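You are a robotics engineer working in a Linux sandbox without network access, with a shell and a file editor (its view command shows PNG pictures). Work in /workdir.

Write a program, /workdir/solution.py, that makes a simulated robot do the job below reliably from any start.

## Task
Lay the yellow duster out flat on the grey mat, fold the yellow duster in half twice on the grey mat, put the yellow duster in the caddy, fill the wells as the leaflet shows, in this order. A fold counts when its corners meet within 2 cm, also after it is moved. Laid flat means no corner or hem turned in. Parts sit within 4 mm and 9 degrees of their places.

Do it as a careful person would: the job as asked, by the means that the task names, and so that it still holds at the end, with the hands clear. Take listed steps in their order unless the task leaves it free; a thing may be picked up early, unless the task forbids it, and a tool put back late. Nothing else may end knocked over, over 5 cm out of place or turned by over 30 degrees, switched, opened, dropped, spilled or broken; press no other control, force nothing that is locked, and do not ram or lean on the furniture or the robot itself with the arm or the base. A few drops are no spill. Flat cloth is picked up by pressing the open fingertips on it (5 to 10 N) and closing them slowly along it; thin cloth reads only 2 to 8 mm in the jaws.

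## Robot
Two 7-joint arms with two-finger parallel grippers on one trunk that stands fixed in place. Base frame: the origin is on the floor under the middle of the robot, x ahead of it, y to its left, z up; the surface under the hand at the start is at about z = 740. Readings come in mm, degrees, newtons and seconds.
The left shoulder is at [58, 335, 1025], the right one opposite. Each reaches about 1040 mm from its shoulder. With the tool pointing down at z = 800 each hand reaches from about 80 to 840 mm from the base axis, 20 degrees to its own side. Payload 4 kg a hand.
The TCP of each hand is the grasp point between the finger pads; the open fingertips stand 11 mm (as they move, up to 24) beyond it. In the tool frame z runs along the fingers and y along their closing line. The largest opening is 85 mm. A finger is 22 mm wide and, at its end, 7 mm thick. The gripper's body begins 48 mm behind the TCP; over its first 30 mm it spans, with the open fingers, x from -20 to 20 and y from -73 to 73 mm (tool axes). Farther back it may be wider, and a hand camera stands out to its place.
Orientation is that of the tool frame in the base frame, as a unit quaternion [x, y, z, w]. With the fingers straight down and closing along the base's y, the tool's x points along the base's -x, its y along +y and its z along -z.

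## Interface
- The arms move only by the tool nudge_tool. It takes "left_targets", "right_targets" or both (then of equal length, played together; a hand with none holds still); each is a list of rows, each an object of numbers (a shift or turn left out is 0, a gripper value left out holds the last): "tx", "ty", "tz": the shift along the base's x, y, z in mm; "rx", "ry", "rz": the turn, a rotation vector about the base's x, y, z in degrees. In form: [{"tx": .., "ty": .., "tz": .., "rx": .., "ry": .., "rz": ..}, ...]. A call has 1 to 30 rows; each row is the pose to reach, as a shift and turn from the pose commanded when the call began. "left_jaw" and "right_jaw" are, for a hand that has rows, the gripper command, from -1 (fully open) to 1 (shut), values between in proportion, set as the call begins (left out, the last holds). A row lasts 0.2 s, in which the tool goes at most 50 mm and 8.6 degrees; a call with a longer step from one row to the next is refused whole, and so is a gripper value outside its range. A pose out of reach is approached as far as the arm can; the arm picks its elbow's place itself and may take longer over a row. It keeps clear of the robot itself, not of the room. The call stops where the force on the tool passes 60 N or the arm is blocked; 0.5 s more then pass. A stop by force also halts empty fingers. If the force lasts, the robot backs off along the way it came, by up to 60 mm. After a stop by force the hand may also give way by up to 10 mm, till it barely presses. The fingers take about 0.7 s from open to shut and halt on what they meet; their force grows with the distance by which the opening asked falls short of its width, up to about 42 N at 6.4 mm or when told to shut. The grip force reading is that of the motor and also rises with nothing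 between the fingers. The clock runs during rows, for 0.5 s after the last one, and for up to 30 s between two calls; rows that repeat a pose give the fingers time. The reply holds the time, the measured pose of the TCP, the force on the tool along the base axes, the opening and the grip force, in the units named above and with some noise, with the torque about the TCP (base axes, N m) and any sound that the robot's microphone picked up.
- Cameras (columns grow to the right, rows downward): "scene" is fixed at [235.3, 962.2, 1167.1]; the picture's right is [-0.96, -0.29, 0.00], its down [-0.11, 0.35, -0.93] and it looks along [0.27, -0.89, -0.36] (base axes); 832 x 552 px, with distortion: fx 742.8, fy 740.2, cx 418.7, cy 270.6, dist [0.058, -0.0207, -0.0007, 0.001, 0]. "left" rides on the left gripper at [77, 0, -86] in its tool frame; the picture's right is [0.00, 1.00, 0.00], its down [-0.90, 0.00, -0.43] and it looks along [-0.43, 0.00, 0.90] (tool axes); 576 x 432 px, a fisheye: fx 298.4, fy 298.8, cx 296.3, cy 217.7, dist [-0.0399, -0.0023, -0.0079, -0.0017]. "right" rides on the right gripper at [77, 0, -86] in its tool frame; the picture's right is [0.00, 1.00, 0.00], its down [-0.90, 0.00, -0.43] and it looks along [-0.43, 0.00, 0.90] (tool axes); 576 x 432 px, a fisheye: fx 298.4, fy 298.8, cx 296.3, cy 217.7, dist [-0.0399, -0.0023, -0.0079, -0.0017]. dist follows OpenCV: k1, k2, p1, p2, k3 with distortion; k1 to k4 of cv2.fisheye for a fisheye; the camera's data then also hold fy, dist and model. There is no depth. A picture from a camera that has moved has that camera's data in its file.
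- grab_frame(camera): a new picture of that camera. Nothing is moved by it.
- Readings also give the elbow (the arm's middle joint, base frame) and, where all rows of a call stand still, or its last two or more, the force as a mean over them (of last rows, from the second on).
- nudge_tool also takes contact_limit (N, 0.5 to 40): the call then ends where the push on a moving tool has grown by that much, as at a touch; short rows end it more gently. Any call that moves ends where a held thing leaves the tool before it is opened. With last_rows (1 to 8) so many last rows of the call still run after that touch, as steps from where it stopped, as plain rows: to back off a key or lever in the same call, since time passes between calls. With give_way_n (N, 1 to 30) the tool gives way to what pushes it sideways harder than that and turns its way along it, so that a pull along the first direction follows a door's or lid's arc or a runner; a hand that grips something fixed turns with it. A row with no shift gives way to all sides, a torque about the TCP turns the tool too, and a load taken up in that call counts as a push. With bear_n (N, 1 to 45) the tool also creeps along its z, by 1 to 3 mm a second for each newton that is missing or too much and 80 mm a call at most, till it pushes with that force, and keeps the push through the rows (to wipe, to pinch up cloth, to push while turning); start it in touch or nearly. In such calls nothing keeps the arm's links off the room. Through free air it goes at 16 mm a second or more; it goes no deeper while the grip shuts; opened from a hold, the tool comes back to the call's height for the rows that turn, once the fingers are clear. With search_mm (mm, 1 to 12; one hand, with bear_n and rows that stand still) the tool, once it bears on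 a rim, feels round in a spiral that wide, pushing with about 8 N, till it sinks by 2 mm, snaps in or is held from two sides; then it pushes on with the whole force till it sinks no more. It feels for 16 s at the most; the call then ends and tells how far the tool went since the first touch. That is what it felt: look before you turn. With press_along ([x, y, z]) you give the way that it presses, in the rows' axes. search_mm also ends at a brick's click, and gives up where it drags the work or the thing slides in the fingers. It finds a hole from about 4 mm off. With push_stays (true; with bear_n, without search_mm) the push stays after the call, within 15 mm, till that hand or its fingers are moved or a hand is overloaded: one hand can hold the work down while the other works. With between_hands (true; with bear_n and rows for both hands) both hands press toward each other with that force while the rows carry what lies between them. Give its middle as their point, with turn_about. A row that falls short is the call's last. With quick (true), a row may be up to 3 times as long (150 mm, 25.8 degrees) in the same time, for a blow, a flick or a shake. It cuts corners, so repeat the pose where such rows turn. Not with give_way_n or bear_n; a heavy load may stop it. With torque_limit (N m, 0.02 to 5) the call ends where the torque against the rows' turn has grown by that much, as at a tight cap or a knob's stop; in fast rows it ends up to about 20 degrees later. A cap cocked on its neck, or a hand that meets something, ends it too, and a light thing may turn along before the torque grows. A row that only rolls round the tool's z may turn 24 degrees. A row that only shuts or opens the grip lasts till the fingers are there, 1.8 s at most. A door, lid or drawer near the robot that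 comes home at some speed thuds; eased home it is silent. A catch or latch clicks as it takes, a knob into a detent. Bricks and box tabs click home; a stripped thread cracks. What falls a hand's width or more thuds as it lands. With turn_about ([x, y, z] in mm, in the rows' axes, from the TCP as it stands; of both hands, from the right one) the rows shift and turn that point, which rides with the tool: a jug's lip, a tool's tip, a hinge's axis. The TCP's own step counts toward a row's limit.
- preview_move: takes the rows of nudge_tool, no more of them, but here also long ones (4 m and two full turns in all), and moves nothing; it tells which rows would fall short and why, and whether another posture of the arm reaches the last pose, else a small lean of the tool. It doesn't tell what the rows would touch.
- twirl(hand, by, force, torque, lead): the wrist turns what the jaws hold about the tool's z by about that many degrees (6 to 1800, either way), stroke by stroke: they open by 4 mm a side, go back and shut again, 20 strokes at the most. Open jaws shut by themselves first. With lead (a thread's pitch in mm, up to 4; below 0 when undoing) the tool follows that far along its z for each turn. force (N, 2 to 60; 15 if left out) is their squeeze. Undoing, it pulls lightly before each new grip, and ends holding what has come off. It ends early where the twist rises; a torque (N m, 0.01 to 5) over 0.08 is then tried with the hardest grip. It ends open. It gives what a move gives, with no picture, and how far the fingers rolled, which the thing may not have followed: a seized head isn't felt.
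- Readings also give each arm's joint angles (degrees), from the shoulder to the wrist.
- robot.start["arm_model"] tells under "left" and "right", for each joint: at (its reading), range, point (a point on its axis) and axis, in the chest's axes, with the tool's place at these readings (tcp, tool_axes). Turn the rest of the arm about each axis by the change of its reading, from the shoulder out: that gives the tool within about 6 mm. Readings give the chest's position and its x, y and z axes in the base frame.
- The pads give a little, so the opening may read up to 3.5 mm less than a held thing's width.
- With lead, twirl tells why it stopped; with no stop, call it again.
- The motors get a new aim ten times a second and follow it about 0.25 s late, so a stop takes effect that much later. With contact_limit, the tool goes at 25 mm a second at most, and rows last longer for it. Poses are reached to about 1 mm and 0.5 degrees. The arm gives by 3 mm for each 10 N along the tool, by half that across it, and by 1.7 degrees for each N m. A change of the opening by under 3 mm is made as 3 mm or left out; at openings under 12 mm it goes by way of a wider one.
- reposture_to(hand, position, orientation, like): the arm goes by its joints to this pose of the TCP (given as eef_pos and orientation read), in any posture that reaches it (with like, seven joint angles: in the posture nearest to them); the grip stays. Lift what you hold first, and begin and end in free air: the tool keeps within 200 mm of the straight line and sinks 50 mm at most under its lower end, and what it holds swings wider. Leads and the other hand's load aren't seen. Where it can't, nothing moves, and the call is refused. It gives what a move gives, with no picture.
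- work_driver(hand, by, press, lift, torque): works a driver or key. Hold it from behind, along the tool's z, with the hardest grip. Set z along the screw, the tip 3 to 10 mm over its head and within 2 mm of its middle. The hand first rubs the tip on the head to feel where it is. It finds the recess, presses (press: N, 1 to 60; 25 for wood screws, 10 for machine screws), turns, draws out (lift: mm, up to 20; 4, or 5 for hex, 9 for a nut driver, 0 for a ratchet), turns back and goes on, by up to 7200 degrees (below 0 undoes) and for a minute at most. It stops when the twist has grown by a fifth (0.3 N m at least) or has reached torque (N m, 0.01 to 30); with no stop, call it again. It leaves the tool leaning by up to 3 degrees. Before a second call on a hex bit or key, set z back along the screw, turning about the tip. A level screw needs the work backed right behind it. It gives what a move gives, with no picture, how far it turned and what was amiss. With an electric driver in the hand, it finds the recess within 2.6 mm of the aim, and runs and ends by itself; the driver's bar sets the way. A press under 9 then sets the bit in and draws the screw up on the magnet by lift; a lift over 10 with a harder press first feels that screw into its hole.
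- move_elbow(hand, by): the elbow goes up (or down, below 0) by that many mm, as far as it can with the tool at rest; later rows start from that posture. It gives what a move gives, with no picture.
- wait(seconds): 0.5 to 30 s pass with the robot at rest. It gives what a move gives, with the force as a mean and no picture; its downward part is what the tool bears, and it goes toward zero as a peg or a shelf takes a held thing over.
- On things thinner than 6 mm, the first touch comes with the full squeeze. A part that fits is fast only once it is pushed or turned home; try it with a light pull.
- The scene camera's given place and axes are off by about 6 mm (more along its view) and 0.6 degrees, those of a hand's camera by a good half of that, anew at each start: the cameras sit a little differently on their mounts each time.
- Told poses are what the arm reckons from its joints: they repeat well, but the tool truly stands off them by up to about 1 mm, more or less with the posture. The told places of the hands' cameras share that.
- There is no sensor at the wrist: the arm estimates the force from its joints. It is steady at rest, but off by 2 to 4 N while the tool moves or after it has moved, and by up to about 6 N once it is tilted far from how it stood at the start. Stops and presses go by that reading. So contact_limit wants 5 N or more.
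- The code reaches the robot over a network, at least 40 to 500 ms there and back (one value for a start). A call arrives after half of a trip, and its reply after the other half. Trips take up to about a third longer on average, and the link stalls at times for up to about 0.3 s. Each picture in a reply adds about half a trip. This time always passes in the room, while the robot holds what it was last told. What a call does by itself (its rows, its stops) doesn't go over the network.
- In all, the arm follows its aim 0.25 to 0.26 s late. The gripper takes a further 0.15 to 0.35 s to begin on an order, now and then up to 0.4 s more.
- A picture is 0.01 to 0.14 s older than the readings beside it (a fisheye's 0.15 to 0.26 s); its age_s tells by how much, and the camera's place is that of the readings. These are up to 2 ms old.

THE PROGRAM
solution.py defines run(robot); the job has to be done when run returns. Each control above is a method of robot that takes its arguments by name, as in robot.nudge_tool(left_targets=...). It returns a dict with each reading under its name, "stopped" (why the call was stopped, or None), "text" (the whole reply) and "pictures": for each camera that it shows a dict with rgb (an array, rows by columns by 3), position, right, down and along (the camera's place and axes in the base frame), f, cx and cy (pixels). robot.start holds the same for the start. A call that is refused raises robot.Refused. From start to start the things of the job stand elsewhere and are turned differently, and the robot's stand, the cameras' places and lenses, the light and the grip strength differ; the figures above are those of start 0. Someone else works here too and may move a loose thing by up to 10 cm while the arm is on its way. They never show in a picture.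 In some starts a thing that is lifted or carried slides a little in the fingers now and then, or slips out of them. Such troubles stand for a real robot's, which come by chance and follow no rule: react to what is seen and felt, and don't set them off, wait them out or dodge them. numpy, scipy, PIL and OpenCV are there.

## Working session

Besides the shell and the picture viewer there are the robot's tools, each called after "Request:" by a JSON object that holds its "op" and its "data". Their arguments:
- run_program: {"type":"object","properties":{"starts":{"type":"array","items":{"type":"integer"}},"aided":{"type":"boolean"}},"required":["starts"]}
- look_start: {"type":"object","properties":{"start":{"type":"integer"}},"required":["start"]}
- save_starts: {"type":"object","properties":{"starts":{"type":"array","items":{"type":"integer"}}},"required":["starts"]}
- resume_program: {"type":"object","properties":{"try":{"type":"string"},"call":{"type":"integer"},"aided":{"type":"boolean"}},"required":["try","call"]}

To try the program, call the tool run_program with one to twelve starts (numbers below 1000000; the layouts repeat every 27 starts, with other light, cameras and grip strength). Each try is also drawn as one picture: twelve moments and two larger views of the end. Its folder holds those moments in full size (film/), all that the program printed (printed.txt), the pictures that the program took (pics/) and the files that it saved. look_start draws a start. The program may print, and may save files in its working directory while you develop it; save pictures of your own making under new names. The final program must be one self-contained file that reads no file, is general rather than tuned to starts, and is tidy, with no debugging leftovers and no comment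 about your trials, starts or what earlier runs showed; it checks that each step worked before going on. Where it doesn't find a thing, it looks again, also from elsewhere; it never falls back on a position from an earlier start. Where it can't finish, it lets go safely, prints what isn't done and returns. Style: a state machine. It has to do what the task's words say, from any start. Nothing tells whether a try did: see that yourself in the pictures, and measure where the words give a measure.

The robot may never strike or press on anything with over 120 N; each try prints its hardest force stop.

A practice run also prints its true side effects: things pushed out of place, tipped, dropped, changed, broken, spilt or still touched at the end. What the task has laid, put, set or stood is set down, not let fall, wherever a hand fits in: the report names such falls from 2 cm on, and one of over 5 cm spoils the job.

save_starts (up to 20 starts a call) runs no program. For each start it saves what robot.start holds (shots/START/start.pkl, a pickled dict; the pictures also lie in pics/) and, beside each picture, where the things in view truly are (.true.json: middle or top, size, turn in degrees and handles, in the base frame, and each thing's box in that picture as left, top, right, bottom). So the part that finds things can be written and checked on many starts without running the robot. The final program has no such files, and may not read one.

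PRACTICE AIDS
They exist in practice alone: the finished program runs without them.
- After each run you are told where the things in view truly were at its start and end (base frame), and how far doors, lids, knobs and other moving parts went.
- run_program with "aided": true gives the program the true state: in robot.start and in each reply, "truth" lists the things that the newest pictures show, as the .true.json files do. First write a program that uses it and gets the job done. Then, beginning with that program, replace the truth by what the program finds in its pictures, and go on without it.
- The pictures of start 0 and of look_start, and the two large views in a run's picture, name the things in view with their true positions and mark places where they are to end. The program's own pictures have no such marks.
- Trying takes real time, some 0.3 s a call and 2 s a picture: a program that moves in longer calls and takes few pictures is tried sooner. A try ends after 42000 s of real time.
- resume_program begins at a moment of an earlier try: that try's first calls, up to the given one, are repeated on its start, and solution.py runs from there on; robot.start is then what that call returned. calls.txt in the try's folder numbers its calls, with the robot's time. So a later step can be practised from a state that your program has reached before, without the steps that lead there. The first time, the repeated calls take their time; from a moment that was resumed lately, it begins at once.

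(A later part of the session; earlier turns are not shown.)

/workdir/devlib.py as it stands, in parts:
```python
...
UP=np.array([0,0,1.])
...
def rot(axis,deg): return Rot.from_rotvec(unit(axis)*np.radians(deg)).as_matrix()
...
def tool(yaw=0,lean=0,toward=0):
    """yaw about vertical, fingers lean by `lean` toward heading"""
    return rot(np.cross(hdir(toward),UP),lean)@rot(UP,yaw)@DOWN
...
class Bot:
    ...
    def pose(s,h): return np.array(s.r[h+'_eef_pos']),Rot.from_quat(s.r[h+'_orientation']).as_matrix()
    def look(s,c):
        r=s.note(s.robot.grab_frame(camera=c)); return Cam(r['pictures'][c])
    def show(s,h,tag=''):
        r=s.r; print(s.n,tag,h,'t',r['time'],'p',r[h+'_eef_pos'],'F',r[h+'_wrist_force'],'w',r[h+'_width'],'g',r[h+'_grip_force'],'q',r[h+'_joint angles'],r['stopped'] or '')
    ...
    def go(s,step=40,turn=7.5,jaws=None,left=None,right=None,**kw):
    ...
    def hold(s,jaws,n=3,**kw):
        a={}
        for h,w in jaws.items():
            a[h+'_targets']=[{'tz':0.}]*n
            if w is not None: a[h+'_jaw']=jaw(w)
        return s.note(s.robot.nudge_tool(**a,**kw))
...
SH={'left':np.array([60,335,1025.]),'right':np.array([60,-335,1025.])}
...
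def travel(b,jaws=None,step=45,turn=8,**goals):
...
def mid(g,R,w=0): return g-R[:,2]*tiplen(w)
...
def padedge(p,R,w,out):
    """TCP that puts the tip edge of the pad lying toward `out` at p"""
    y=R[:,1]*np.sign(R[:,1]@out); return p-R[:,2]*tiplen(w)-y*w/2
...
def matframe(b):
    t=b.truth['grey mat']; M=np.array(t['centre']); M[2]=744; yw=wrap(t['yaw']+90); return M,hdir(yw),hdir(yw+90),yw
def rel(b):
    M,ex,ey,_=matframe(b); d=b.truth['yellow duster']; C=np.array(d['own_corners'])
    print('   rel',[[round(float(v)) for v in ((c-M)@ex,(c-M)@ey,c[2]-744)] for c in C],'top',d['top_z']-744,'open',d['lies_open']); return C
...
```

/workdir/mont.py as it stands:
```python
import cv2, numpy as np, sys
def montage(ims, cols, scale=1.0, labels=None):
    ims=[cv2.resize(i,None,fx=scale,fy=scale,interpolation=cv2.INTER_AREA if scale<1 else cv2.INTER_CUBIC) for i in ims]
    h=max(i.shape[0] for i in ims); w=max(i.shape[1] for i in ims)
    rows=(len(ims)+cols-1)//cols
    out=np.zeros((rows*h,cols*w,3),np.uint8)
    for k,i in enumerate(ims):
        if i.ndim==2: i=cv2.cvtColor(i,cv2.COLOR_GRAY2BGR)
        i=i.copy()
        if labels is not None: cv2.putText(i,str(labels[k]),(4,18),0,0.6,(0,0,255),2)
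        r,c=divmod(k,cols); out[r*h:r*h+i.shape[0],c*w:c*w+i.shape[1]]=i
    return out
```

```bash
cd /workdir; cat solution.py; tail -15 runs/055_start11/calls.txt; cat runs/043_start11/solution.py; cat runs/041_start11/solution.py; cat runs/013_start11/solution.py
```

```text
import sys; sys.path.insert(0,'/workdir')
from devlib import *
def run(robot):
    b=Bot(robot); b.hold({'left':None},1); b.look('left')
    M,ex,ey,yw=matframe(b); C=rel(b); mu=20
    D=lambda v: dict(zip(SH,v))
    R=lambda l=0: rot(-ex,l)@tool(yw+180,mu,yw)
    g=D(((C[2]+C[3])/2+ex*9,(C[0]+C[1])/2-ex*28))
    for h in SH: g[h][2]=745
    travel(b,left=(g['left']+[-80,120,130],R()),right=(g['right']+[0,-60,130],R()))
    gather(b,{h:(g[h],R()) for h in SH}); b.look('left'); b.look('right'); rel(b)
    assert min(b.r[h+'_width'] for h in SH)>1.8
    half=np.linalg.norm(g['left']-g['right'])/2; sg=D((-1,1))
    x0=-186+9+half+3; ys=130; L=151-15
    at=lambda h,y,z,l=0: (M+ey*y+ex*(sg[h]*half+x0)+UP*z-R(l)[:,2]*24.2+R(l)[:,0]*11,R(l))
    b.go(**{h:[(b.pose(h)[0]+UP*100,None),at(h,ys-L-30,L+25)] for h in SH},step=20); b.look('left'); b.look('scene'); rel(b)
    b.go(**{h:[at(h,ys-L-20,L+4),at(h,ys-L+50,L-54,5)] for h in SH},step=10); b.look('left'); b.look('right'); rel(b)
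    b.go(**{h:[at(h,ys-28,28,10),at(h,ys-10,8,10)] for h in SH},step=10); b.look('left'); b.look('right'); rel(b)
    for h in SH: b.show(h)
    b.go(**{h:at(h,ys-4,6,10) for h in SH},jaws={h:16 for h in SH},step=4)
    b.go(**{h:[at(h,ys+20,8,10),at(h,ys+25,60,5)] for h in SH},step=10)
    b.look('left'); b.look('right'); C=rel(b)
    g=D((C[3]+ex*15+ey*22,C[0]-ex*30+ey*22))
    for h in SH: g[h][2]=746
    touch(b,{h:(g[h],R()) for h in SH},0,3)
    drag(b,D(((C[2]-C[3])*[1,1,0],(C[1]-C[0])*[1,1,0])),3,4); b.look('left'); rel(b)
    rise(b,SH,70); b.look('left'); b.look('right'); C=rel(b)
48 74.2 s grab_frame
49 74.6 s grab_frame
50 76.4 s nudge_tool
51 78.9 s nudge_tool
52 79.2 s grab_frame
53 79.6 s grab_frame
54 82.0 s nudge_tool
55 84.0 s nudge_tool
56 85.3 s nudge_tool
57 86.7 s nudge_tool
58 88.2 s nudge_tool
59 88.5 s grab_frame
60 90.5 s nudge_tool
61 90.7 s grab_frame
62 91.1 s grab_frame
import sys; sys.path.insert(0,'/workdir')
from devlib import *
def scoop(b,E,inw,R,lam,w=44):
    z0=-4+7*np.sin(np.radians(lam)); off={h:np.zeros(3) for h in E}
    at=lambda x,z,w=w: {h:(padedge(E[h]+inw*x+UP*(z+z0),R[h],w,-inw)+off[h],R[h]) for h in E}
    travel(b,**at(-9,35),jaws={h:w for h in E}); b.go(**at(-9,-.8),step=6)
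    for h in E: b.show(h); print(b.pose(h)[0]-at(-9,0)[h][0])
    for x,z in ((0,-.5),(3,3.5),(14,17)):
        b.go(**at(x,z),step=1.5); b.look(h); rel(b); print([(b.pose(h)[0]-at(x,z)[h][0]).round(1) for h in E])
    for w in (28,14,0):
        b.go(**at(x+2,z,w),step=3,jaws={h:w for h in E})
    for h in E: b.show(h); b.look(h); assert b.r[h+'_width']>.7
    return rel(b)
def run(robot):
    b=Bot(robot); b.hold({'left':None},1); b.look('left')
    M,ex,ey,yw=matframe(b); C=rel(b); ic=18
    D=lambda v: dict(zip(SH,v)); sg=D((1,-1)); K=D((2,3)); T=D((1,0))
    R=lambda h,l=0: tool(yw+180-90*sg[h],l,yw)
    g={h:C[K[h]]+ex*30-ey*ic*sg[h] for h in SH}
    for h in SH: g[h][2]=745
    touch(b,{h:(g[h],R(h)) for h in SH},0,5)
    for k in range(2):
        drag(b,{h:ex*(-184.5-(C[K[h]]-M)@ex) for h in SH},5,6-3*k); b.look('left'); C=rel(b)
    off={h:UP*(b.pose(h)[0][2]+.3*b.r[h+'_wrist_force'][2]-24.2-745) for h in SH}; print(off)
    rise(b,SH,30); b.look('left'); C=rel(b); M,ex,ey,yw=matframe(b)
    E={h:M-ex*180+ey*((C[K[h]]-M)@ey-ic*sg[h]) for h in SH}
    C=scoop(b,E,ex,{h:R(h,10) for h in SH},10)
    tip={h:b.pose(h)[0]+b.pose(h)[1][:,2]*24.2 for h in SH}
    dep={h:C[K[h]][2]-tip[h][2] for h in SH}; side={h:(tip[h]-C[K[h]])@ey for h in SH}; print(dep,side)
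    y0=-25
    at=lambda h,x,z,l=0: (mid(M+ex*x+ey*(sg[h]*150+y0+side[h])+UP*z,R(h,l)),R(h,l)); L=290
    b.go(**{h:at(h,-140,100) for h in SH},step=20)
    for k in range(3):
        b.go(**{h:[at(h,-135,L+22)] for h in SH},step=20); b.look('scene'); rel(b)
        b.go(**{h:[at(h,-125,L+5),at(h,70,L-170)] for h in SH},step=15); b.look('right'); C=rel(b)
        e=-184-(C[0]-M)@ey; print('e',e)
        if abs(e)<2: break
        b.go(**{h:at(h,-110,L) for h in SH},step=25); y0+=e
    t={h:C[T[h]]+ey*side[h] for h in SH}
    for h in SH: t[h][2]=745
    fin=lambda h,x,z,l: (mid(t[h]+ex*x+UP*z,R(h,l)),R(h,l))
    b.go(**{h:[fin(h,110,95,0),fin(h,45,50,10),fin(h,15,18,20),fin(h,10,7,20)] for h in SH},step=15,turn=5)
    b.look('left'); b.look('right'); rel(b)
    b.go(**{h:fin(h,-2,10,20) for h in SH},jaws={h:30 for h in SH},step=4); b.look('left'); b.look('right'); rel(b)
    b.go(**{h:[fin(h,-12,22,20),fin(h,-30,60,10)] for h in SH},step=10)
    view(b,M); C=rel(b)
    h='right'; M,ex,ey,yw=matframe(b); E={h:M-ey*180+ex*((C[0]-M)@ex+55)}
    travel(b,left=(M+[-40,420,260],tool(180)))
    C=scoop(b,E,ey,{h:tool(yw+180,10,yw+90)},10)
import sys; sys.path.insert(0,'/workdir')
from devlib import *
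def run(robot):
    b=Bot(robot); b.hold({'left':None},1); b.look('left')
    M,ex,ey,yw=matframe(b); C=rel(b); ic=18
    D=lambda v: dict(zip(SH,v)); sg=D((1,-1)); K=D((2,3)); T=D((1,0))
    R=lambda h,l=0: tool(yw+180-90*sg[h],l,yw)
    g={h:C[K[h]]+ex*28-ey*ic*sg[h] for h in SH}
    for h in SH: g[h][2]=745
    touch(b,{h:(g[h],R(h)) for h in SH},0,5)
    for h in SH: b.show(h)
    drag(b,{h:ex*(-186-(C[K[h]]-M)@ex) for h in SH},4,6)
    for h in SH: b.show(h)
    off={h:UP*(b.pose(h)[0][2]+.3*b.r[h+'_wrist_force'][2]-24.2-745) for h in SH}; print(off)
    rise(b,SH,30); b.look('left'); b.look('right'); C=rel(b); M,ex,ey,yw=matframe(b)
    lam=10; w=44; z0=-4+7*np.sin(np.radians(lam))+.8
    E={h:M-ex*180+ey*((C[K[h]]-M)@ey-ic*sg[h]) for h in SH}
    at=lambda x,z,w=w: {h:(padedge(E[h]+ex*x+UP*z,R(h,lam),w,-ex)+off[h],R(h,lam)) for h in SH}
    b.go(**at(-13,25),jaws=D((w,w))); b.go(**at(-13,z0),step=6)
    for h in SH: b.show(h)
    for x,z in ((1,z0),(5,1),(12,6),(20,14)):
        b.go(**at(x,z),step=1.5); b.look('left'); b.look('right'); rel(b)
    for w in (28,14,0):
        b.go(**at(x,z,w),step=3,jaws=D((w,w)))
    for h in SH: b.show(h)
    b.look('left'); b.look('right'); C=rel(b)
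    tip={h:b.pose(h)[0]+b.pose(h)[1][:,2]*24.2 for h in SH}
    dep={h:C[K[h]][2]-tip[h][2] for h in SH}; side={h:(tip[h]-C[K[h]])@ey for h in SH}; print(dep,side)
    at=lambda h,x,z,l=0: (mid(M+ex*x+ey*(sg[h]*150-35+side[h])+UP*z,R(h,l)),R(h,l)); L=296
    b.go(**{h:[at(h,-140,100),at(h,-135,L+14)] for h in SH},step=20); b.look('scene'); rel(b)
    b.go(**{h:[at(h,-125,L+2),at(h,70,L-170)] for h in SH},step=15); b.look('scene'); b.look('left'); b.look('right'); C=rel(b)
    t={h:C[T[h]]+ey*side[h] for h in SH}
    for h in SH: t[h][2]=745
    fin=lambda h,x,z,l: (mid(t[h]+ex*x+UP*z,R(h,l)),R(h,l))
    b.go(**{h:[fin(h,110,95,0),fin(h,45,50,10),fin(h,14,18,20),fin(h,9,7,20)] for h in SH},step=15,turn=5)
    b.look('left'); b.look('right'); rel(b)
    b.go(**{h:fin(h,-2,10,20) for h in SH},jaws={h:30 for h in SH},step=4); b.look('left'); b.look('right'); rel(b)
    b.go(**{h:[fin(h,-14,20,20),fin(h,-30,60,10)] for h in SH},step=10); b.look('left'); b.look('right'); rel(b)
    view(b,M); rel(b)
import sys; sys.path.insert(0,'/workdir')
from devlib import *
def run(robot):
    b=Bot(robot)
    C=b.duster(); M=np.array(b.truth['grey mat']['centre']); my=wrap(b.truth['grey mat']['yaw']+90)
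    ex=hdir(my); ey=hdir(my+90); M[2]=745
    e=unit((C[1]-C[2])*[1,1,0]); th=heading(e); n=np.cross(e,UP)
    gl=C[2]+30*e+14*n; gl[2]=741
    gr=C[1]-14*e+30*n; gr[2]=741
    tl=M+ey*(151-14)-ex*(151-49); tr=M+ey*(151-49)+ex*(151-14)
    ll=max(48,minlean('left',gl,th-85)); lr=max(minlean('right',gr,th),minlean('right',tr+ey*30,my)); print('leans',ll,lr)
    RL=tool(90+th,ll,th-90); RR=tool(th-180,lr,th)
    travel(b,right=(gr+[-60,0,200],RR),left=([520,gl[1]+280,950],RL))
    pinch(b,{'right':(gr,RR)})
    b.go(right=(b.pose('right')[0]-e*17+UP*8,None),left=(gl+[0,80,90],RL)); b.show('left'); b.show('right')
    pinch(b,{'left':(gl,RL)})
    b.look('right'); b.look('left'); b.duster()
    gr=gr-e*17
    back=-ey*(175+151-14)
    def poses(pl,pr,a):
        Rl=tool(90+a,ll,a-90); Rr=tool(a-180,lr,a)
        return (tcp(pl,Rl,0),Rl),(tcp(pr,Rr,0),Rr)
    hl=tl+back+UP*300; hr=tr+back+ey*35+UP*265
    P=[]
    for t in np.linspace(0,1,9)[1:]:
        k=np.array([t,t,t**0.7]); P.append(poses(gl+(hl-gl)*k,gr+(hr-gr)*k,th+(my-th)*t))
    b.go(left=[p[0] for p in P],right=[p[1] for p in P],step=25,turn=5); b.show('left','up'); b.show('right','up')
    b.look('scene'); b.look('left'); b.duster()
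    P=[poses(hl+ey*20-UP*30,hr+ey*20-UP*30,my),poses(tl-ey*45+UP*35,tr-ey*45+UP*25,my),poses(tl-ey*8+UP*3,tr-ey*8+UP*3,my)]
    b.go(left=[p[0] for p in P],right=[p[1] for p in P],step=20,turn=5); b.show('left','down'); b.show('right','down')
    b.look('scene'); b.look('left'); b.look('right'); b.duster()
    press(b,['left','right'],7)
    a={h+'_targets':[dict(tx=float(d[0]*k),ty=float(d[1]*k)) for k in (.3,.7,1,1)] for h,d in (('left',-ex*19),('right',ey*19))}
    b.note(robot.nudge_tool(**a,left_jaw=jaw(40),right_jaw=jaw(40),bear_n=7,press_along=[0,0,-1])); b.show('right','open');b.show('left','open')
    b.look('left'); b.look('right'); b.duster()
    drag(b,{'left':ey*8,'right':ey*8},7,2)
    rise(b,SH,60)
    b.look('left'); b.look('right')
    view(b,M); print(M,my)
```

```bash
cd /workdir; cat > solution.py <<'EOF'
import sys; sys.path.insert(0,'/workdir')
from devlib import *
def scoop(b,E,inw,R,lam,w=44):
    z0=-4+7*np.sin(np.radians(lam))
    at=lambda x,z,w=w: {h:(padedge(E[h]+inw*x+UP*(z+z0),R[h],w,-inw),R[h]) for h in E}
    travel(b,**at(-13,45),jaws={h:w for h in E}); b.go(**at(-13,-.8),step=8)
    for h in E: b.show(h); print(b.pose(h)[0]-at(-13,0)[h][0])
    b.go(**at(0,-.5),step=1.5)
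    b.go(**{h:[at(3,3.5)[h],at(14,17)[h]] for h in E},step=1.5); b.look('left'); b.look('right'); rel(b)
    for w in (28,14,0):
        b.go(**at(16,17,w),step=3,jaws={h:w for h in E})
    for h in E: b.show(h); b.look(h); assert b.r[h+'_width']>.7
    return rel(b)
def run(robot):
    b=Bot(robot); b.hold({'left':None},1); b.look('left')
    M,ex,ey,yw=matframe(b); C=rel(b)
    D=lambda v: dict(zip(SH,v)); sg=D((1,-1))
    R=lambda h,l=0: rot(ex,-2*sg[h])@tool(yw+180+90*sg[h],l,yw)
    y0=(C[2]-M)@ey
    Y=D((y0+116,y0+12))
    E={h:M-ex*180+ey*Y[h] for h in SH}
    travel(b,left=(E['left']+[0,90,160],R('left',10)),right=(E['right']+[30,-90,160],R('right',10)))
    C=scoop(b,E,ex,{h:R(h,10) for h in SH},10)
    at=lambda h,x,z,l=0: (mid(M+ex*x+ey*Y[h]+UP*z,R(h,l)),R(h,l)); L=290
    b.go(**{h:[at(h,-140,100),at(h,-135,L+22)] for h in SH},step=20); b.look('scene'); b.look('left'); rel(b)
    for h in SH: b.show(h)
    b.go(**{h:[at(h,-125,L+5),at(h,70,L-170)] for h in SH},step=15); b.look('scene'); b.look('left'); b.look('right'); C=rel(b)
    xt=((C[0]+C[1])/2-M)@ex
    b.go(**{h:[at(h,xt+110,96,0),at(h,xt+45,51,10),at(h,xt+15,20,20),at(h,xt+10,9,20)] for h in SH},step=15,turn=5)
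    b.look('left'); b.look('right'); rel(b)
    b.go(**{h:at(h,xt-2,12,20) for h in SH},jaws={h:30 for h in SH},step=4); b.look('left'); b.look('right'); rel(b)
    b.go(**{h:[at(h,xt-12,24,20),at(h,xt-20,90,10)] for h in SH},step=10)
    b.look('left'); b.look('right'); rel(b)
EOF
```

```text
(no output)
```

Request:
{"op": "resume_program", "data": {"try": "055_start11", "call": 62, "aided": true}}

```text
start 11: the program ran to its end; ended at 133 s after 30 calls; force stops 0; side effects: none; picture: runs/056_start11/film.png
truly, at the start (base frame, mm): yellow duster middle [735.0, -456.0, 741.0], its own corners [[940.0, -536.0, 741.0], [815.0, -261.0, 742.0], [538.0, -385.0, 741.0], [680.0, -540.0, 749.0]], 98% lying open; grey mat top [595.0, -100.0, 744.0], turned -86.0 degrees; caddy top [531.0, 220.0, 746.0], turned -90.0 degrees; caddy middle [580.0, 220.0, 755.0], turned -90.0 degrees; silver paint bottle middle [399.0, 395.0, 755.0], turned -94.0 degrees; gold paint bottle middle [690.0, 477.0, 783.0], turned -159.0 degrees; black paint bottle middle [715.0, 368.0, 783.0], turned -123.0 degrees; white glue bottle middle [648.0, 558.0, 757.0], turned -7.0 degrees; red paint dauber middle [423.0, 445.0, 770.0], turned -60.0 degrees; blue paint dauber middle [628.0, 443.0, 776.0], turned 170.0 degrees; green paint dauber middle [520.0, 338.0, 769.0], turned 103.0 degrees; orange paint dauber middle [580.0, 337.0, 770.0], turned 56.0 degrees; grey mat middle [595.0, -100.0, 742.0], turned -86.0 degrees; bottle board middle [595.0, 422.0, 743.0], turned -93.0 degrees
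truly, at the end (base frame, mm): yellow duster middle [535.0, -55.0, 748.0], its own corners [[489.0, -157.0, 745.0], [470.0, -143.0, 745.0], [466.0, -113.0, 749.0], [468.0, -112.0, 750.0]], 29% lying open; grey mat top [595.0, -100.0, 744.0], turned -86.0 degrees; caddy top [531.0, 220.0, 746.0], turned -90.0 degrees; caddy middle [580.0, 220.0, 755.0], turned -90.0 degrees; silver paint bottle middle [399.0, 395.0, 755.0], turned -94.0 degrees; gold paint bottle middle [690.0, 477.0, 783.0], turned -159.0 degrees; black paint bottle middle [715.0, 368.0, 783.0], turned -123.0 degrees; white glue bottle middle [648.0, 558.0, 757.0], turned -7.0 degrees; red paint dauber middle [423.0, 445.0, 770.0], turned -60.0 degrees; blue paint dauber middle [628.0, 443.0, 776.0], turned 170.0 degrees; green paint dauber middle [520.0, 338.0, 769.0], turned 103.0 degrees; orange paint dauber middle [580.0, 337.0, 770.0], turned 56.0 degrees; grey mat middle [595.0, -100.0, 742.0], turned -86.0 degrees
   rel [[117, -16, 2], [115, -11, 1], [-185, -9, 0], [-183, -9, 1]] top 14.0 open 0.52
5  left t 99.4 p [412.8, -5.0, 766.4] F [0.4, -0.3, 2.7] w 44.4 g 0.0 q [85.3, 57.5, 62.5, 108.6, -66.3, 47.3, -85.3] 
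[ 0.06536969 -0.29996878 -0.39430518]
5  right t 99.4 p [420.4, -110.4, 766.6] F [0.1, -1.4, 2.0] w 44.4 g 0.0 q [46.0, 37.3, 17.3, 121.9, -31.5, 14.1, -89.0] 
[ 0.28607924 -0.17119876 -0.19430518]
   rel [[117, -16, 2], [115, -11, 1], [-167, -3, 29], [-166, 2, 29]] top 29.0 open 0.5
12  left t 110.7 p [420.1, -4.4, 781.9] F [2.5, -0.3, 0.5] w 1.5 g 39.0 q [84.8, 55.9, 63.2, 107.6, -63.9, 48.1, -86.0] 
13  right t 110.7 p [426.9, -109.5, 782.4] F [1.2, 0.3, -1.7] w 2.1 g 38.7 q [48.3, 35.8, 20.9, 120.3, -30.0, 18.1, -90.5] 
   rel [[117, -19, 1], [115, -11, 1], [-167, -2, 30], [-166, 1, 31]] top 31.0 open 0.49
   rel [[-114, -48, 29], [-119, -35, 27], [-136, -3, 328], [-135, 0, 328]] top 328.0 open 0.06
17  left t 115.4 p [453.4, -2.0, 1080.7] F [2.1, 0.8, 0.2] w 1.5 g 39.1 q [73.0, 39.6, 73.7, 65.5, -40.1, 98.8, -105.4] 
17  right t 115.4 p [460.2, -107.1, 1080.2] F [1.2, 0.1, -3.3] w 2.1 g 38.5 q [49.6, 20.4, 32.7, 77.6, -12.9, 84.2, -103.0] 
   rel [[-110, -49, 1], [-129, -32, 1], [70, -3, 136], [70, 0, 136]] top 136.0 open 0.36
   rel [[-110, -49, 1], [-128, -33, 1], [-115, -2, 25], [-115, 1, 26]] top 26.0 open 0.28
   rel [[-110, -49, 1], [-128, -34, 1], [-130, -4, 5], [-128, -3, 6]] top 24.0 open 0.29
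   rel [[-110, -49, 1], [-128, -34, 1], [-130, -4, 5], [-128, -3, 6]] top 24.0 open 0.29
```

```bash
cd /workdir; cat pics.py; python pics.py 056_start11 0 40 4 0.7
```

```text
import sys,glob
from mont import *
run=sys.argv[1]
lo=int(sys.argv[2]) if len(sys.argv)>2 else 1; hi=int(sys.argv[3]) if len(sys.argv)>3 else 9999
cols=int(sys.argv[4]) if len(sys.argv)>4 else 4; sc=float(sys.argv[5]) if len(sys.argv)>5 else 0.8
cam=sys.argv[6] if len(sys.argv)>6 else ''
fs=[f for f in sorted(glob.glob(f'runs/{run}*/pics/*.png')) if lo<=int(f.split('/')[-1].split('_')[0])<=hi and cam in f.split('/')[-1]]
ims=[cv2.imread(f) for f in fs]
ims=[cv2.resize(i,(576,382),interpolation=cv2.INTER_AREA) if i.shape[1]>576 and cam!='scene' else i for i in ims]
cv2.imwrite('v/a.png',montage(ims,cols,sc,[f.split('/')[1].split('start')[-1]+' '+f.split('/')[-1][:-4] for f in fs])); print(len(fs))Traceback (most recent call last):
  File "/workdir/pics.py", line 10, in <module>
    cv2.imwrite('v/a.png',montage(ims,cols,sc,[f.split('/')[1].split('start')[-1]+' '+f.split('/')[-1][:-4] for f in fs])); print(len(fs))
                          ~~~~~~~^^^^^^^^^^^^^^^^^^^^^^^^^^^^^^^^^^^^^^^^^^^^^^^^^^^^^^^^^^^^^^^^^^^^^^^^^^^^^^^^^^^^^^^^
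  File "/workdir/mont.py", line 4, in montage
    h=max(i.shape[0] for i in ims); w=max(i.shape[1] for i in ims)
ValueError: max() iterable argument is empty
```

View /workdir/v/a.png

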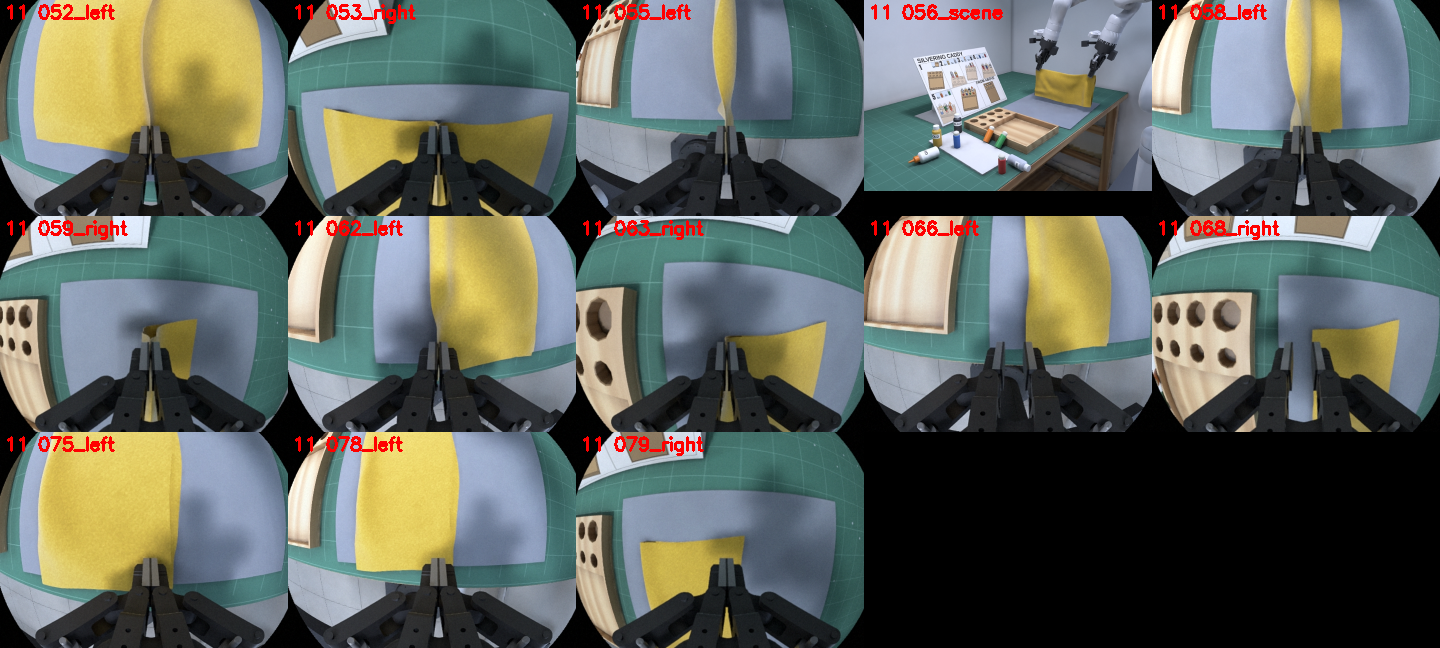

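```bash
cd /workdir; python pics.py 056_start11 1 999 4 0.75
```

```text
17
```

View /workdir/v/a.png

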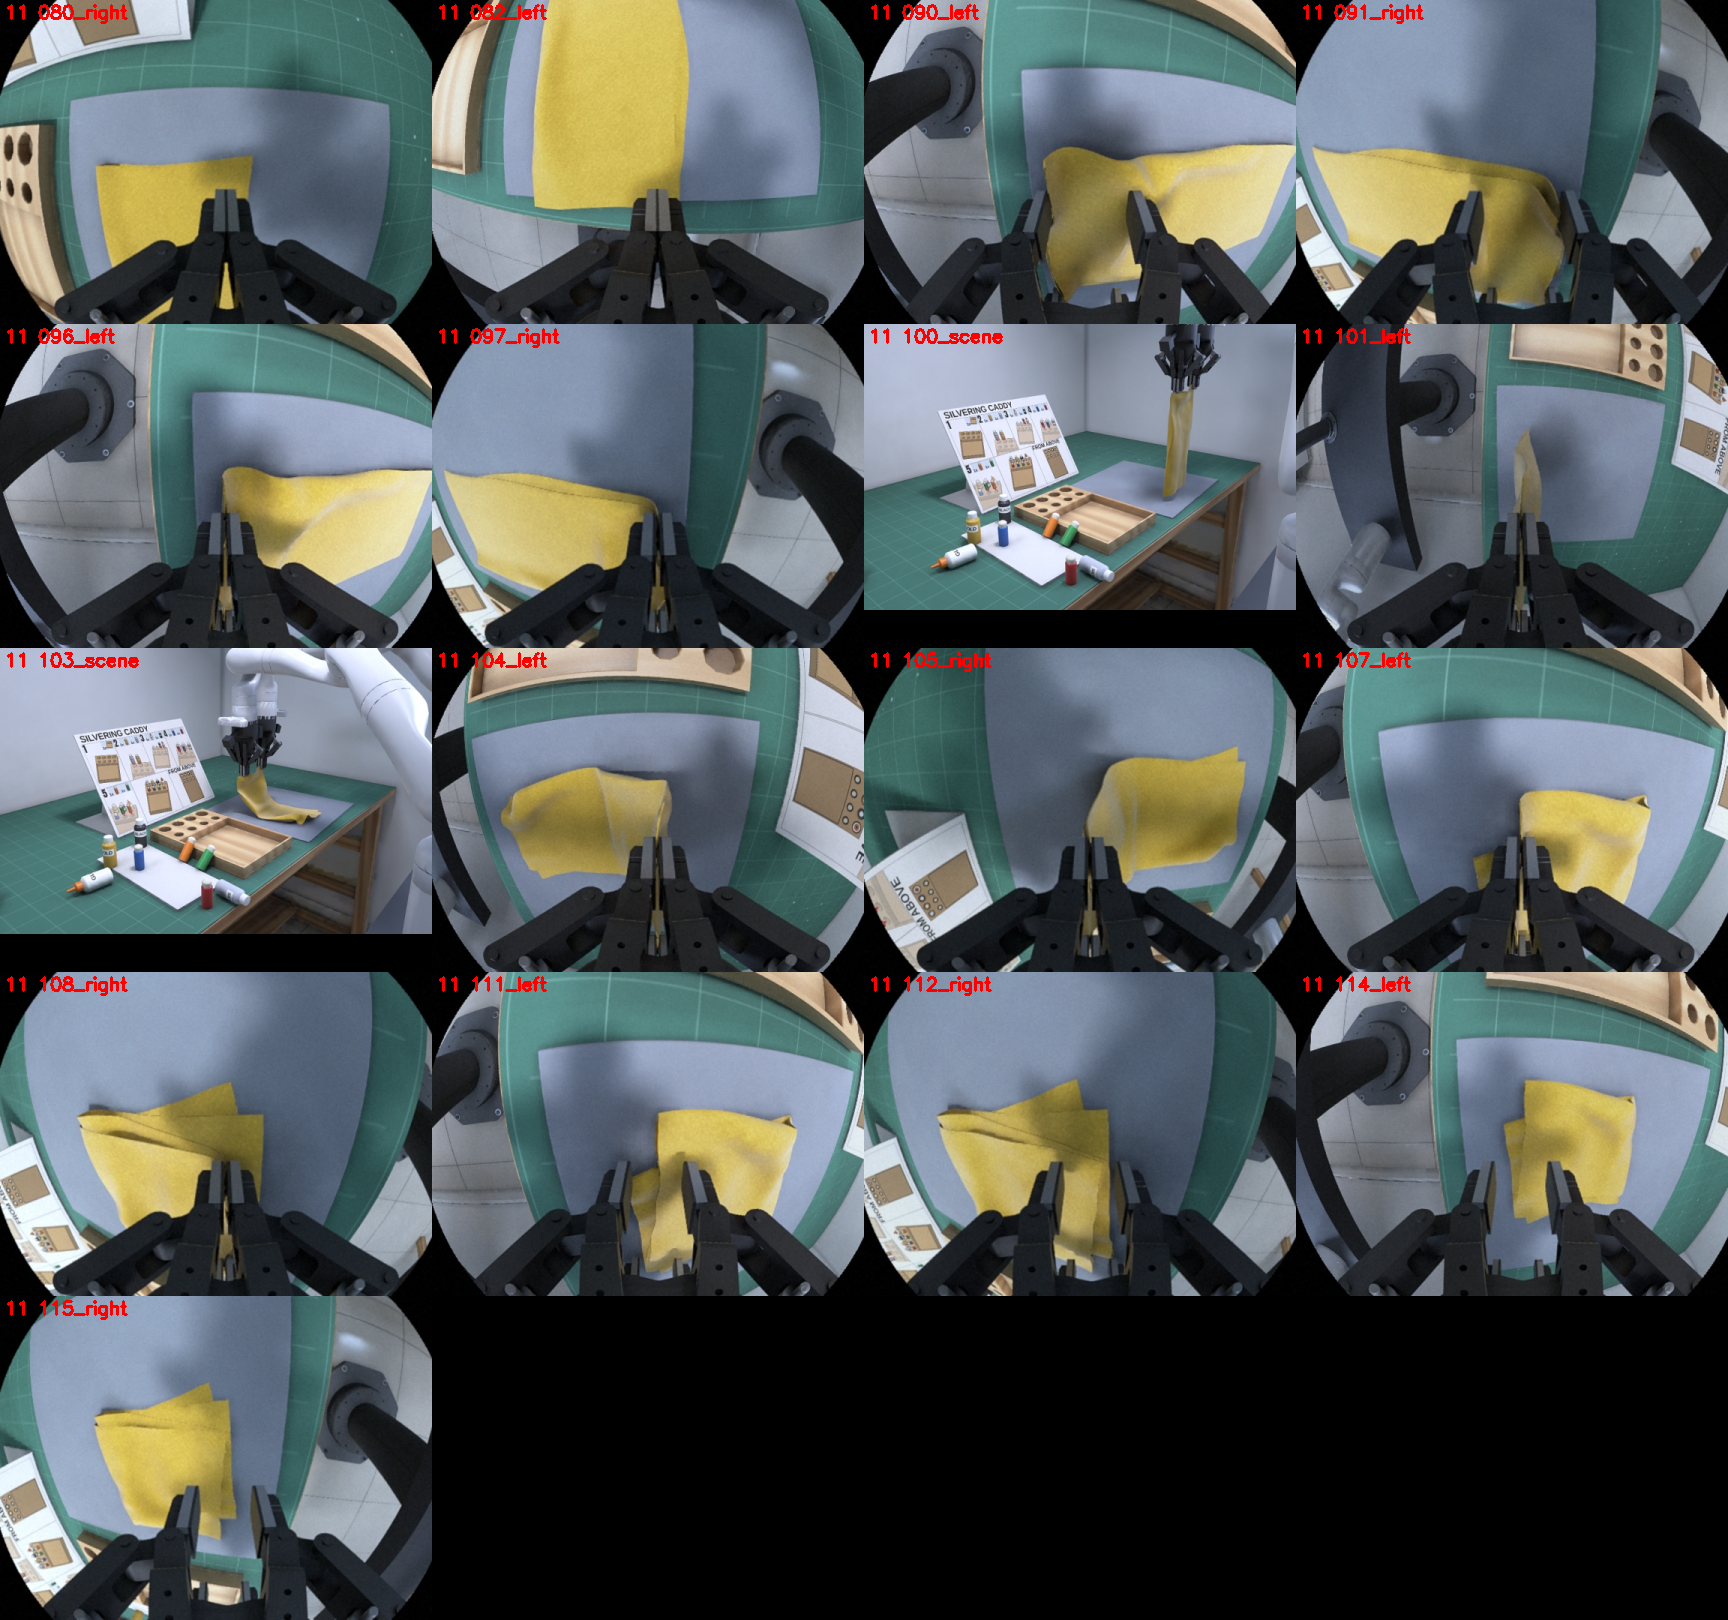

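```bash
cd /workdir; for r in 030 031 032 033 034 035 036 037 038 039; do d=$(ls -d runs/${r}_*|head -1); echo "=== $d"; sed -n '3,40p' $d/solution.py | cut -c1-190 | head -24; grep -E "duster|rel" $d/printed.txt | tail -2 | cut -c1-200; done
```

```text
=== runs/030_start11
def run(robot):
    b=Bot(robot); b.hold({'left':None},1); b.look('left')
    M=np.array(b.truth['grey mat']['centre']); C=b.duster()
    ey=unit((C[1]+C[2]-C[0]-C[3])*[1,1,0]); ex=np.cross(ey,UP); yw=heading(ex)
    E=(C[0]+C[3])/2+ex*65; E[2]=744; h='right'; w=44; lam=4
    R=tool(yw+180,lam,yw+90)
    at=lambda y,z: (padedge(E+ey*y+UP*z,R,w,-ey),R)
    travel(b,left=(E+[0,550,250],tool(90,20,-90)),right=at(-6,60),jaws={h:w})
    b.go(right=at(-6,3)); press(b,[h],7); b.show(h); b.look(h)
    for w1 in (34,24,14,0):
        squeeze(b,h,w1,ey*(w-w1)/2*0.8); w=w1; b.look(h); b.duster()
    rise(b,[h],30); b.look(h); b.show(h); b.duster()
   duster [[473.0, -244.0, 745.0], [469.0, 42.0, 745.0], [464.0, 38.0, 745.0], [500.0, -256.0, 745.0]] open 0.49 top 761.0
   duster [[472.0, -250.0, 745.0], [469.0, 42.0, 745.0], [464.0, 38.0, 745.0], [507.0, -249.0, 745.0]] open 0.49 top 783.0
=== runs/031_start11
def run(robot):
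    b=Bot(robot); h='right'; b.hold({h:None},1); b.look(h); C=b.duster()
    R=tool(180); g=np.array([515,-62,748.])
    b.go(right=[(mid(g+UP*40,R),R),(mid(g+UP*3,R),R)],jaws={h:0}); press(b,[h],5); b.show(h); b.look(h)
    p=b.pose(h)[0]+UP*2
    b.go(right=(p,R))
    for y in (25,50,75,100,125):
        b.go(right=(p+[0,y,0],R),step=6); b.show(h); b.look(h); b.duster()
    rise(b,[h],40)
    travel(b,right=([540,-30,900],tool(180)),jaws={h:85}); b.look(h); b.duster()
   duster [[483.0, 117.0, 741.0], [469.0, 41.0, 745.0], [454.0, 43.0, 745.0], [474.0, 71.0, 746.0]] open 0.24 top 802.0
   duster [[483.0, 117.0, 741.0], [469.0, 41.0, 745.0], [454.0, 43.0, 745.0], [474.0, 71.0, 747.0]] open 0.26 top 799.0
=== runs/032_start11
def run(robot):
    b=Bot(robot); b.hold({'left':None},1); b.look('left')
    M=np.array(b.truth['grey mat']['centre']); C=b.duster()
    ey=hdir(94); ex=np.cross(ey,UP); yw=heading(ex)
    E=M-ey*180+ex*((C[0]-M)@ex+70); E[2]=744; h='right'; w=50; lam=22
    R=tool(yw+180,lam,yw+90); off=np.zeros(3)
    at=lambda y,z: (padedge(E+ey*y+UP*z,R,w,-ey)+off,R)
    travel(b,left=(E+[0,550,250],tool(90,20,-90)),right=at(-12,60),jaws={h:w})
    b.go(right=at(-12,1)); press(b,[h],4); b.show(h); 
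    dz=b.pose(h)[0][2]-at(-12,-4+7*np.sin(np.radians(lam)))[0][2]; print('dz',dz); off[2]=dz+0.9
    def rel():
        p,Q=b.pose(h); y=Q[:,1]*np.sign(Q[:,1]@-ey); q=p+Q[:,2]*tiplen(w)+y*w/2-E-off; print('   pad',round(q@ey,1),round(q[2],1))
    b.go(right=[at(-12,3),at(-8,-1.3)],step=2); rel(); b.look(h)
    for y,z in ((-2,-1.3),(1,-.6),(4,1.2),(8,4),(13,7),(20,9),(30,6)):
        b.go(right=at(y,z),step=1.5); rel(); b.show(h); b.look(h); b.duster()
   duster [[475.0, -289.0, 754.0], [469.0, 10.0, 745.0], [455.0, 2.0, 745.0], [476.0, -284.0, 753.0]] open 0.49 top 767.0
   duster [[478.0, -275.0, 770.0], [469.0, 10.0, 745.0], [455.0, 2.0, 745.0], [474.0, -275.0, 770.0]] open 0.48 top 773.0
=== runs/033_start11
def run(robot):
    b=Bot(robot); b.hold({'left':None},1); b.look('left')
    M=np.array(b.truth['grey mat']['centre']); C=b.duster()
    ey=hdir(94); ex=np.cross(ey,UP); yw=heading(ex)
    E=M-ey*180+ex*((C[0]-M)@ex+65); E[2]=744; h='right'; w=40; lam=10
    R=tool(yw+180,lam,yw+90); off=np.zeros(3); z0=-4+7*np.sin(np.radians(lam))
    at=lambda y,z,w=w: (padedge(E+ey*y+UP*z,R,w,-ey)+off,R)
    travel(b,left=(E+[0,550,250],tool(90,20,-90)),right=at(-12,60),jaws={h:w})
    b.go(right=at(-12,0)); press(b,[h],4); b.show(h); 
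    dz=b.pose(h)[0][2]-at(-12,z0)[0][2]; print('dz',dz); off[2]=dz+1.2
    def rel():
        p,Q=b.pose(h); y=Q[:,1]*np.sign(Q[:,1]@-ey); q=p+Q[:,2]*tiplen(w)+y*w/2-E-off; print('   pad',round(q@ey,1),round(q[2],1),b.r[h+'_wrist_force'],b.r[h+'_width'])
    b.go(right=[at(-12,3),at(-8,z0)],step=2); rel()
    for y,z in ((1,z0),(3.5,1),(8,6),(12,12),(17,18)):
        b.go(right=at(y,z),step=1.5); rel(); b.look(h); b.duster()
    for w in (28,16,0):
        b.go(right=at(17,18,w),step=3,jaws={h:w}); rel(); b.look(h); b.duster()
    rise(b,[h],25); b.look(h); b.show(h); b.duster()
   duster [[473.0, -283.0, 765.0], [469.0, 9.0, 745.0], [455.0, 1.0, 745.0], [474.0, -282.0, 765.0]] open 0.49 top 771.0
   duster [[473.0, -279.0, 791.0], [469.0, 9.0, 745.0], [455.0, 1.0, 745.0], [473.0, -279.0, 792.0]] open 0.48 top 796.0
=== runs/034_start11
def run(robot):
    b=Bot(robot); h='right'; b.hold({h:None},1); b.look(h); C=b.duster()
    ey=hdir(94); ex=np.cross(ey,UP); yw=heading(ex)
    p,R0=b.pose(h); g=p+R0[:,2]*24; g[2]=745; R=lambda l: tool(yw+180,l,yw-90)
    T=(C[1]+C[2])/2; D=(T-g)@ey; print('D',D)
    at=lambda y,z,l: (mid(g+ey*y+UP*z,R(l)),R(l))
    b.go(right=[at(30,65,0),at(90,85,15)],step=12,turn=5); b.look(h); b.look('scene'); b.duster()
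    b.go(right=[at(D-110,80,25),at(D-50,55,35),at(D-15,25,40)],step=12,turn=5); b.look(h); b.look('scene'); b.duster(); b.show(h)
    b.go(right=[at(D-6,10,45)],step=8,turn=5); b.look(h); b.duster(); b.show(h)
    b.hold({h:20},3); b.look(h); b.duster()
    b.go(right=[at(D+20,22,45),at(D+40,80,20)],step=12,turn=5); b.look('scene')
    travel(b,right=([540,-30,900],tool(180))); b.look(h); b.duster()
   duster [[454.0, 4.0, 754.0], [469.0, 9.0, 745.0], [451.0, 6.0, 745.0], [455.0, 11.0, 750.0]] open 0.27 top 773.0
   duster [[452.0, 3.0, 748.0], [469.0, 9.0, 745.0], [450.0, 5.0, 745.0], [452.0, 11.0, 748.0]] open 0.27 top 773.0
=== runs/035_start11
def run(robot):
    b=Bot(robot); h='left'; b.hold({h:None},1); b.look('right'); C=b.duster()
    ey=hdir(94); ex=np.cross(ey,UP); yw=heading(ex)
    E=np.array([530,-138,744.]); w=44; R=tool(yw+180,4,yw+90)
    travel(b,right=([480,-420,950],tool(180)))
    inner=lambda z,w: (padedge(E+ey*32+UP*z,R,w,ey),R)
    travel(b,left=inner(70,w),jaws={h:w})
    b.go(left=inner(9,w)); b.look(h); press(b,[h],5); b.show(h); b.look(h); b.duster()
    for w in (33,22,11,0):
        squeeze(b,h,w,ey*5.5,5); b.look(h); b.duster()
    rise(b,[h],40); b.show(h); b.look(h); b.look('scene'); b.duster()
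    B=np.array([531,220,746.]); R=lambda l: tool(180,l,90)
    at=lambda y,z,l=0: (mid(B+[0,y,z],R(l)),R(l))
    b.go(left=[at(-290,120),at(-200,150)],step=20); b.look('scene'); b.duster()
    b.go(left=[at(-60,125),at(10,90)],step=15); b.look('scene'); b.look(h); b.duster()
    b.go(left=[at(55,45),at(66,12)],step=12); b.look('scene'); b.look(h); b.duster(); b.show(h)
    b.hold({h:28},3); b.look(h); b.duster()
    rise(b,[h],150); b.look(h); b.look('scene'); b.duster()
   duster [[483.0, 175.0, 747.0], [494.0, 143.0, 747.0], [474.0, 152.0, 747.0], [499.0, 153.0, 747.0]] open 0.27 top 793.0
   duster [[483.0, 175.0, 747.0], [492.0, 146.0, 748.0], [475.0, 152.0, 747.0], [499.0, 153.0, 747.0]] open 0.28 top 777.0
=== runs/036_start11
def run(robot):
    b=Bot(robot); h='left'; b.hold({h:None},1); b.look('right'); C=b.duster()
    d=hdir(-42); E=np.array([456,8,744.])+d*22; w=78; R=tool(-42+180)
    travel(b,right=([480,-420,950],tool(180)))
    travel(b,left=(mid(E+UP*70,R,w),R),jaws={h:w})
    b.go(left=(mid(E+UP*3,R,w),R)); b.look(h); press(b,[h],8); b.show(h); b.look(h); b.duster()
    for w in (62,48,34,20,0):
        squeeze(b,h,w,d*0,8); b.look(h); b.duster()
    rise(b,[h],40); b.show(h); b.look(h); b.look('scene'); b.duster()
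    B=np.array([531,220,746.]); 
    at=lambda x,y,z: (mid(B+[x,y,z],R),R)
    b.go(left=[at(-20,-230,130),at(30,-180,225)],step=20); b.look('scene'); b.duster()
    b.go(left=[at(80,-80,215),at(30,-30,150)],step=15); b.look('scene'); b.look(h); b.duster()
    b.go(left=[at(-30,30,70),at(-58,58,10)],step=12); b.look('scene'); b.look(h); b.duster(); b.show(h)
    b.hold({h:40},3); b.look(h); b.duster()
    rise(b,[h],150); b.look(h); b.look('scene'); b.duster()
   duster [[456.0, 289.0, 772.0], [468.0, 276.0, 747.0], [458.0, 282.0, 752.0], [459.0, 292.0, 769.0]] open 0.22 top 786.0
   duster [[451.0, 284.0, 768.0], [468.0, 276.0, 747.0], [459.0, 283.0, 749.0], [456.0, 291.0, 767.0]] open 0.22 top 785.0
=== runs/037_start11
def run(robot):
    b=Bot(robot); h='left'; b.hold({h:0},1); b.look(h); C=b.duster()
    d=hdir(-45); E=np.array([473,278,746.]); R=tool(-42+180)
    for s in (2,35,70):
        g=E+d*s
        b.go(left=(mid(g+UP*50,R),R)); b.go(left=(mid(g+UP*8,R),R),step=8); b.show(h); b.look(h); b.duster()
        b.go(left=(mid(g+UP*50,R),R),step=15); b.look(h); b.duster()
    b.hold({h:85},1)
    travel(b,left=([490,220,920],tool(180))); b.look(h); b.look('scene'); b.duster()
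   duster [[447.0, 286.0, 747.0], [471.0, 276.0, 747.0], [457.0, 263.0, 747.0], [447.0, 276.0, 747.0]] open 0.23 top 775.0
   duster [[447.0, 286.0, 747.0], [471.0, 276.0, 747.0], [457.0, 263.0, 747.0], [447.0, 276.0, 747.0]] open 0.23 top 775.0
=== runs/038_start11
def run(robot):
    b=Bot(robot); b.hold({'left':None},1); b.look('left')
    M,mx,my,myaw=matframe(b); C=rel(b); ie=28; ic=16
    ex=unit((C[0]+C[1]-C[2]-C[3])*[1,1,0]); ey=np.cross(UP,ex); yw=heading(ex)
    D=lambda v: dict(zip(SH,v)); sg=D((1,-1)); K=D((2,3)); T=D((1,0))
    R=lambda h,l=0: tool(yw+180-90*sg[h],l,yw+180)
    g={h:C[K[h]]+ex*ie-ey*ic*sg[h] for h in SH}
    for h in SH: g[h][2]=745
    travel(b,**{h:(g[h]+UP*80,R(h)) for h in SH})
    pinch(b,{h:(g[h],R(h)) for h in SH})
    ex,ey,yw=mx,my,myaw; L=302-ie-19; span=np.linalg.norm(g['left']-g['right'])/2-2
    at=lambda h,x,z,l=0: (mid(M+ex*x+ey*(sg[h]*span-35)+UP*z,R(h,l)),R(h,l))
    b.go(**{h:[at(h,-170,100),at(h,-210,L+22)] for h in SH},step=20); b.look('scene'); rel(b)
    b.go(**{h:[at(h,-200,L+5),at(h,-20,L-150)] for h in SH},step=15); b.look('scene'); b.look('left'); b.look('right'); C=rel(b)
    x={h:-20 for h in SH}
    for k in range(3):
        for h in SH: x[h]+=max(0,-186-(C[T[h]]-M)@ex)*.9
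        b.go(**{h:at(h,x[h],L-150) for h in SH},step=5); b.look('left'); C=rel(b); print(x)
    t={h:C[T[h]]+ex*(ie+19)-ey*ic*sg[h] for h in SH}
    for h in SH: t[h][2]=746
    fin=lambda h,x,z,l: (mid(t[h]+ex*x+UP*z,R(h,l)),R(h,l))
    b.go(**{h:[fin(h,60,75,10),fin(h,-4,24,25),fin(h,-4,9,20),fin(h,-4,5,0)] for h in SH},step=15,turn=5)
    b.look('left'); b.look('right'); rel(b)
    b.hold({h:16 for h in SH},2); b.look('left'); rel(b)
   duster [[418.0, -303.0, 741.0], [408.0, -5.0, 741.0], [433.0, -4.0, 746.0], [441.0, -297.0, 746.0]] open 0.47 top 773.0
   rel [[-191, -190, -3], [-180, 108, -3], [-155, 107, 2], [-167, -186, 2]] top 29.0 open 0.47
=== runs/039_start11
def run(robot):
    b=Bot(robot); h='left'; b.hold({h:None},1); b.look('right'); C=rel(b)
    ey=hdir(94); ex=np.cross(ey,UP); yw=heading(ex)
    E=np.array([500,-141,744.]); lam=16; w=56; R=tool(yw+180,lam,yw+90); off=np.zeros(3); z0=7*np.sin(np.radians(lam))
    travel(b,right=([480,-420,950],tool(180)))
    at=lambda y,z,w=w: (padedge(E+ey*y+UP*z,R,w,-ey)+off,R)
    travel(b,**{h:at(-12,60)},jaws={h:w})
    b.go(**{h:at(-12,4)}); press(b,[h],4); b.show(h)
    dz=b.pose(h)[0][2]-at(-12,z0)[0][2]; print('dz',dz); off[2]=dz+1.2
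    b.go(**{h:[at(-12,z0+1),at(-9,z0)]},step=2); b.look(h)
    for y,z in ((5,z0),(12,6),(18,12),(26,20),(32,26)):
        b.go(**{h:at(y,z)},step=1.5); b.show(h); b.look(h); rel(b)
    for w in (40,26,12,0):
        b.go(**{h:at(y,z,w)},step=3,jaws={h:w})
    b.show(h); b.look(h); rel(b)
    rise(b,[h],40); b.show(h); b.look(h); b.look('scene'); rel(b)
    B=np.array([531-30,220,746.]); R=lambda l: tool(180,l,90)
    at=lambda y,z,l=0: (mid(B+[0,y,z],R(l)),R(l))
    b.go(left=[at(-260,110),at(-170,125)],step=20); b.look('scene'); b.duster()
    b.go(left=[at(-60,110),at(10,80)],step=15); b.look('scene'); b.look(h); b.duster()
    b.go(left=[at(55,45),at(70,12)],step=12); b.look('scene'); b.look(h); b.duster(); b.show(h)
    b.hold({h:24},3); b.look(h); b.duster()
    rise(b,[h],150); b.look(h); b.look('scene'); b.duster()
   duster [[432.0, 192.0, 747.0], [451.0, 153.0, 748.0], [443.0, 135.0, 747.0], [442.0, 165.0, 747.0]] open 0.3 top 781.0
   duster [[432.0, 192.0, 747.0], [451.0, 153.0, 748.0], [443.0, 135.0, 747.0], [442.0, 165.0, 747.0]] open 0.3 top 781.0
```

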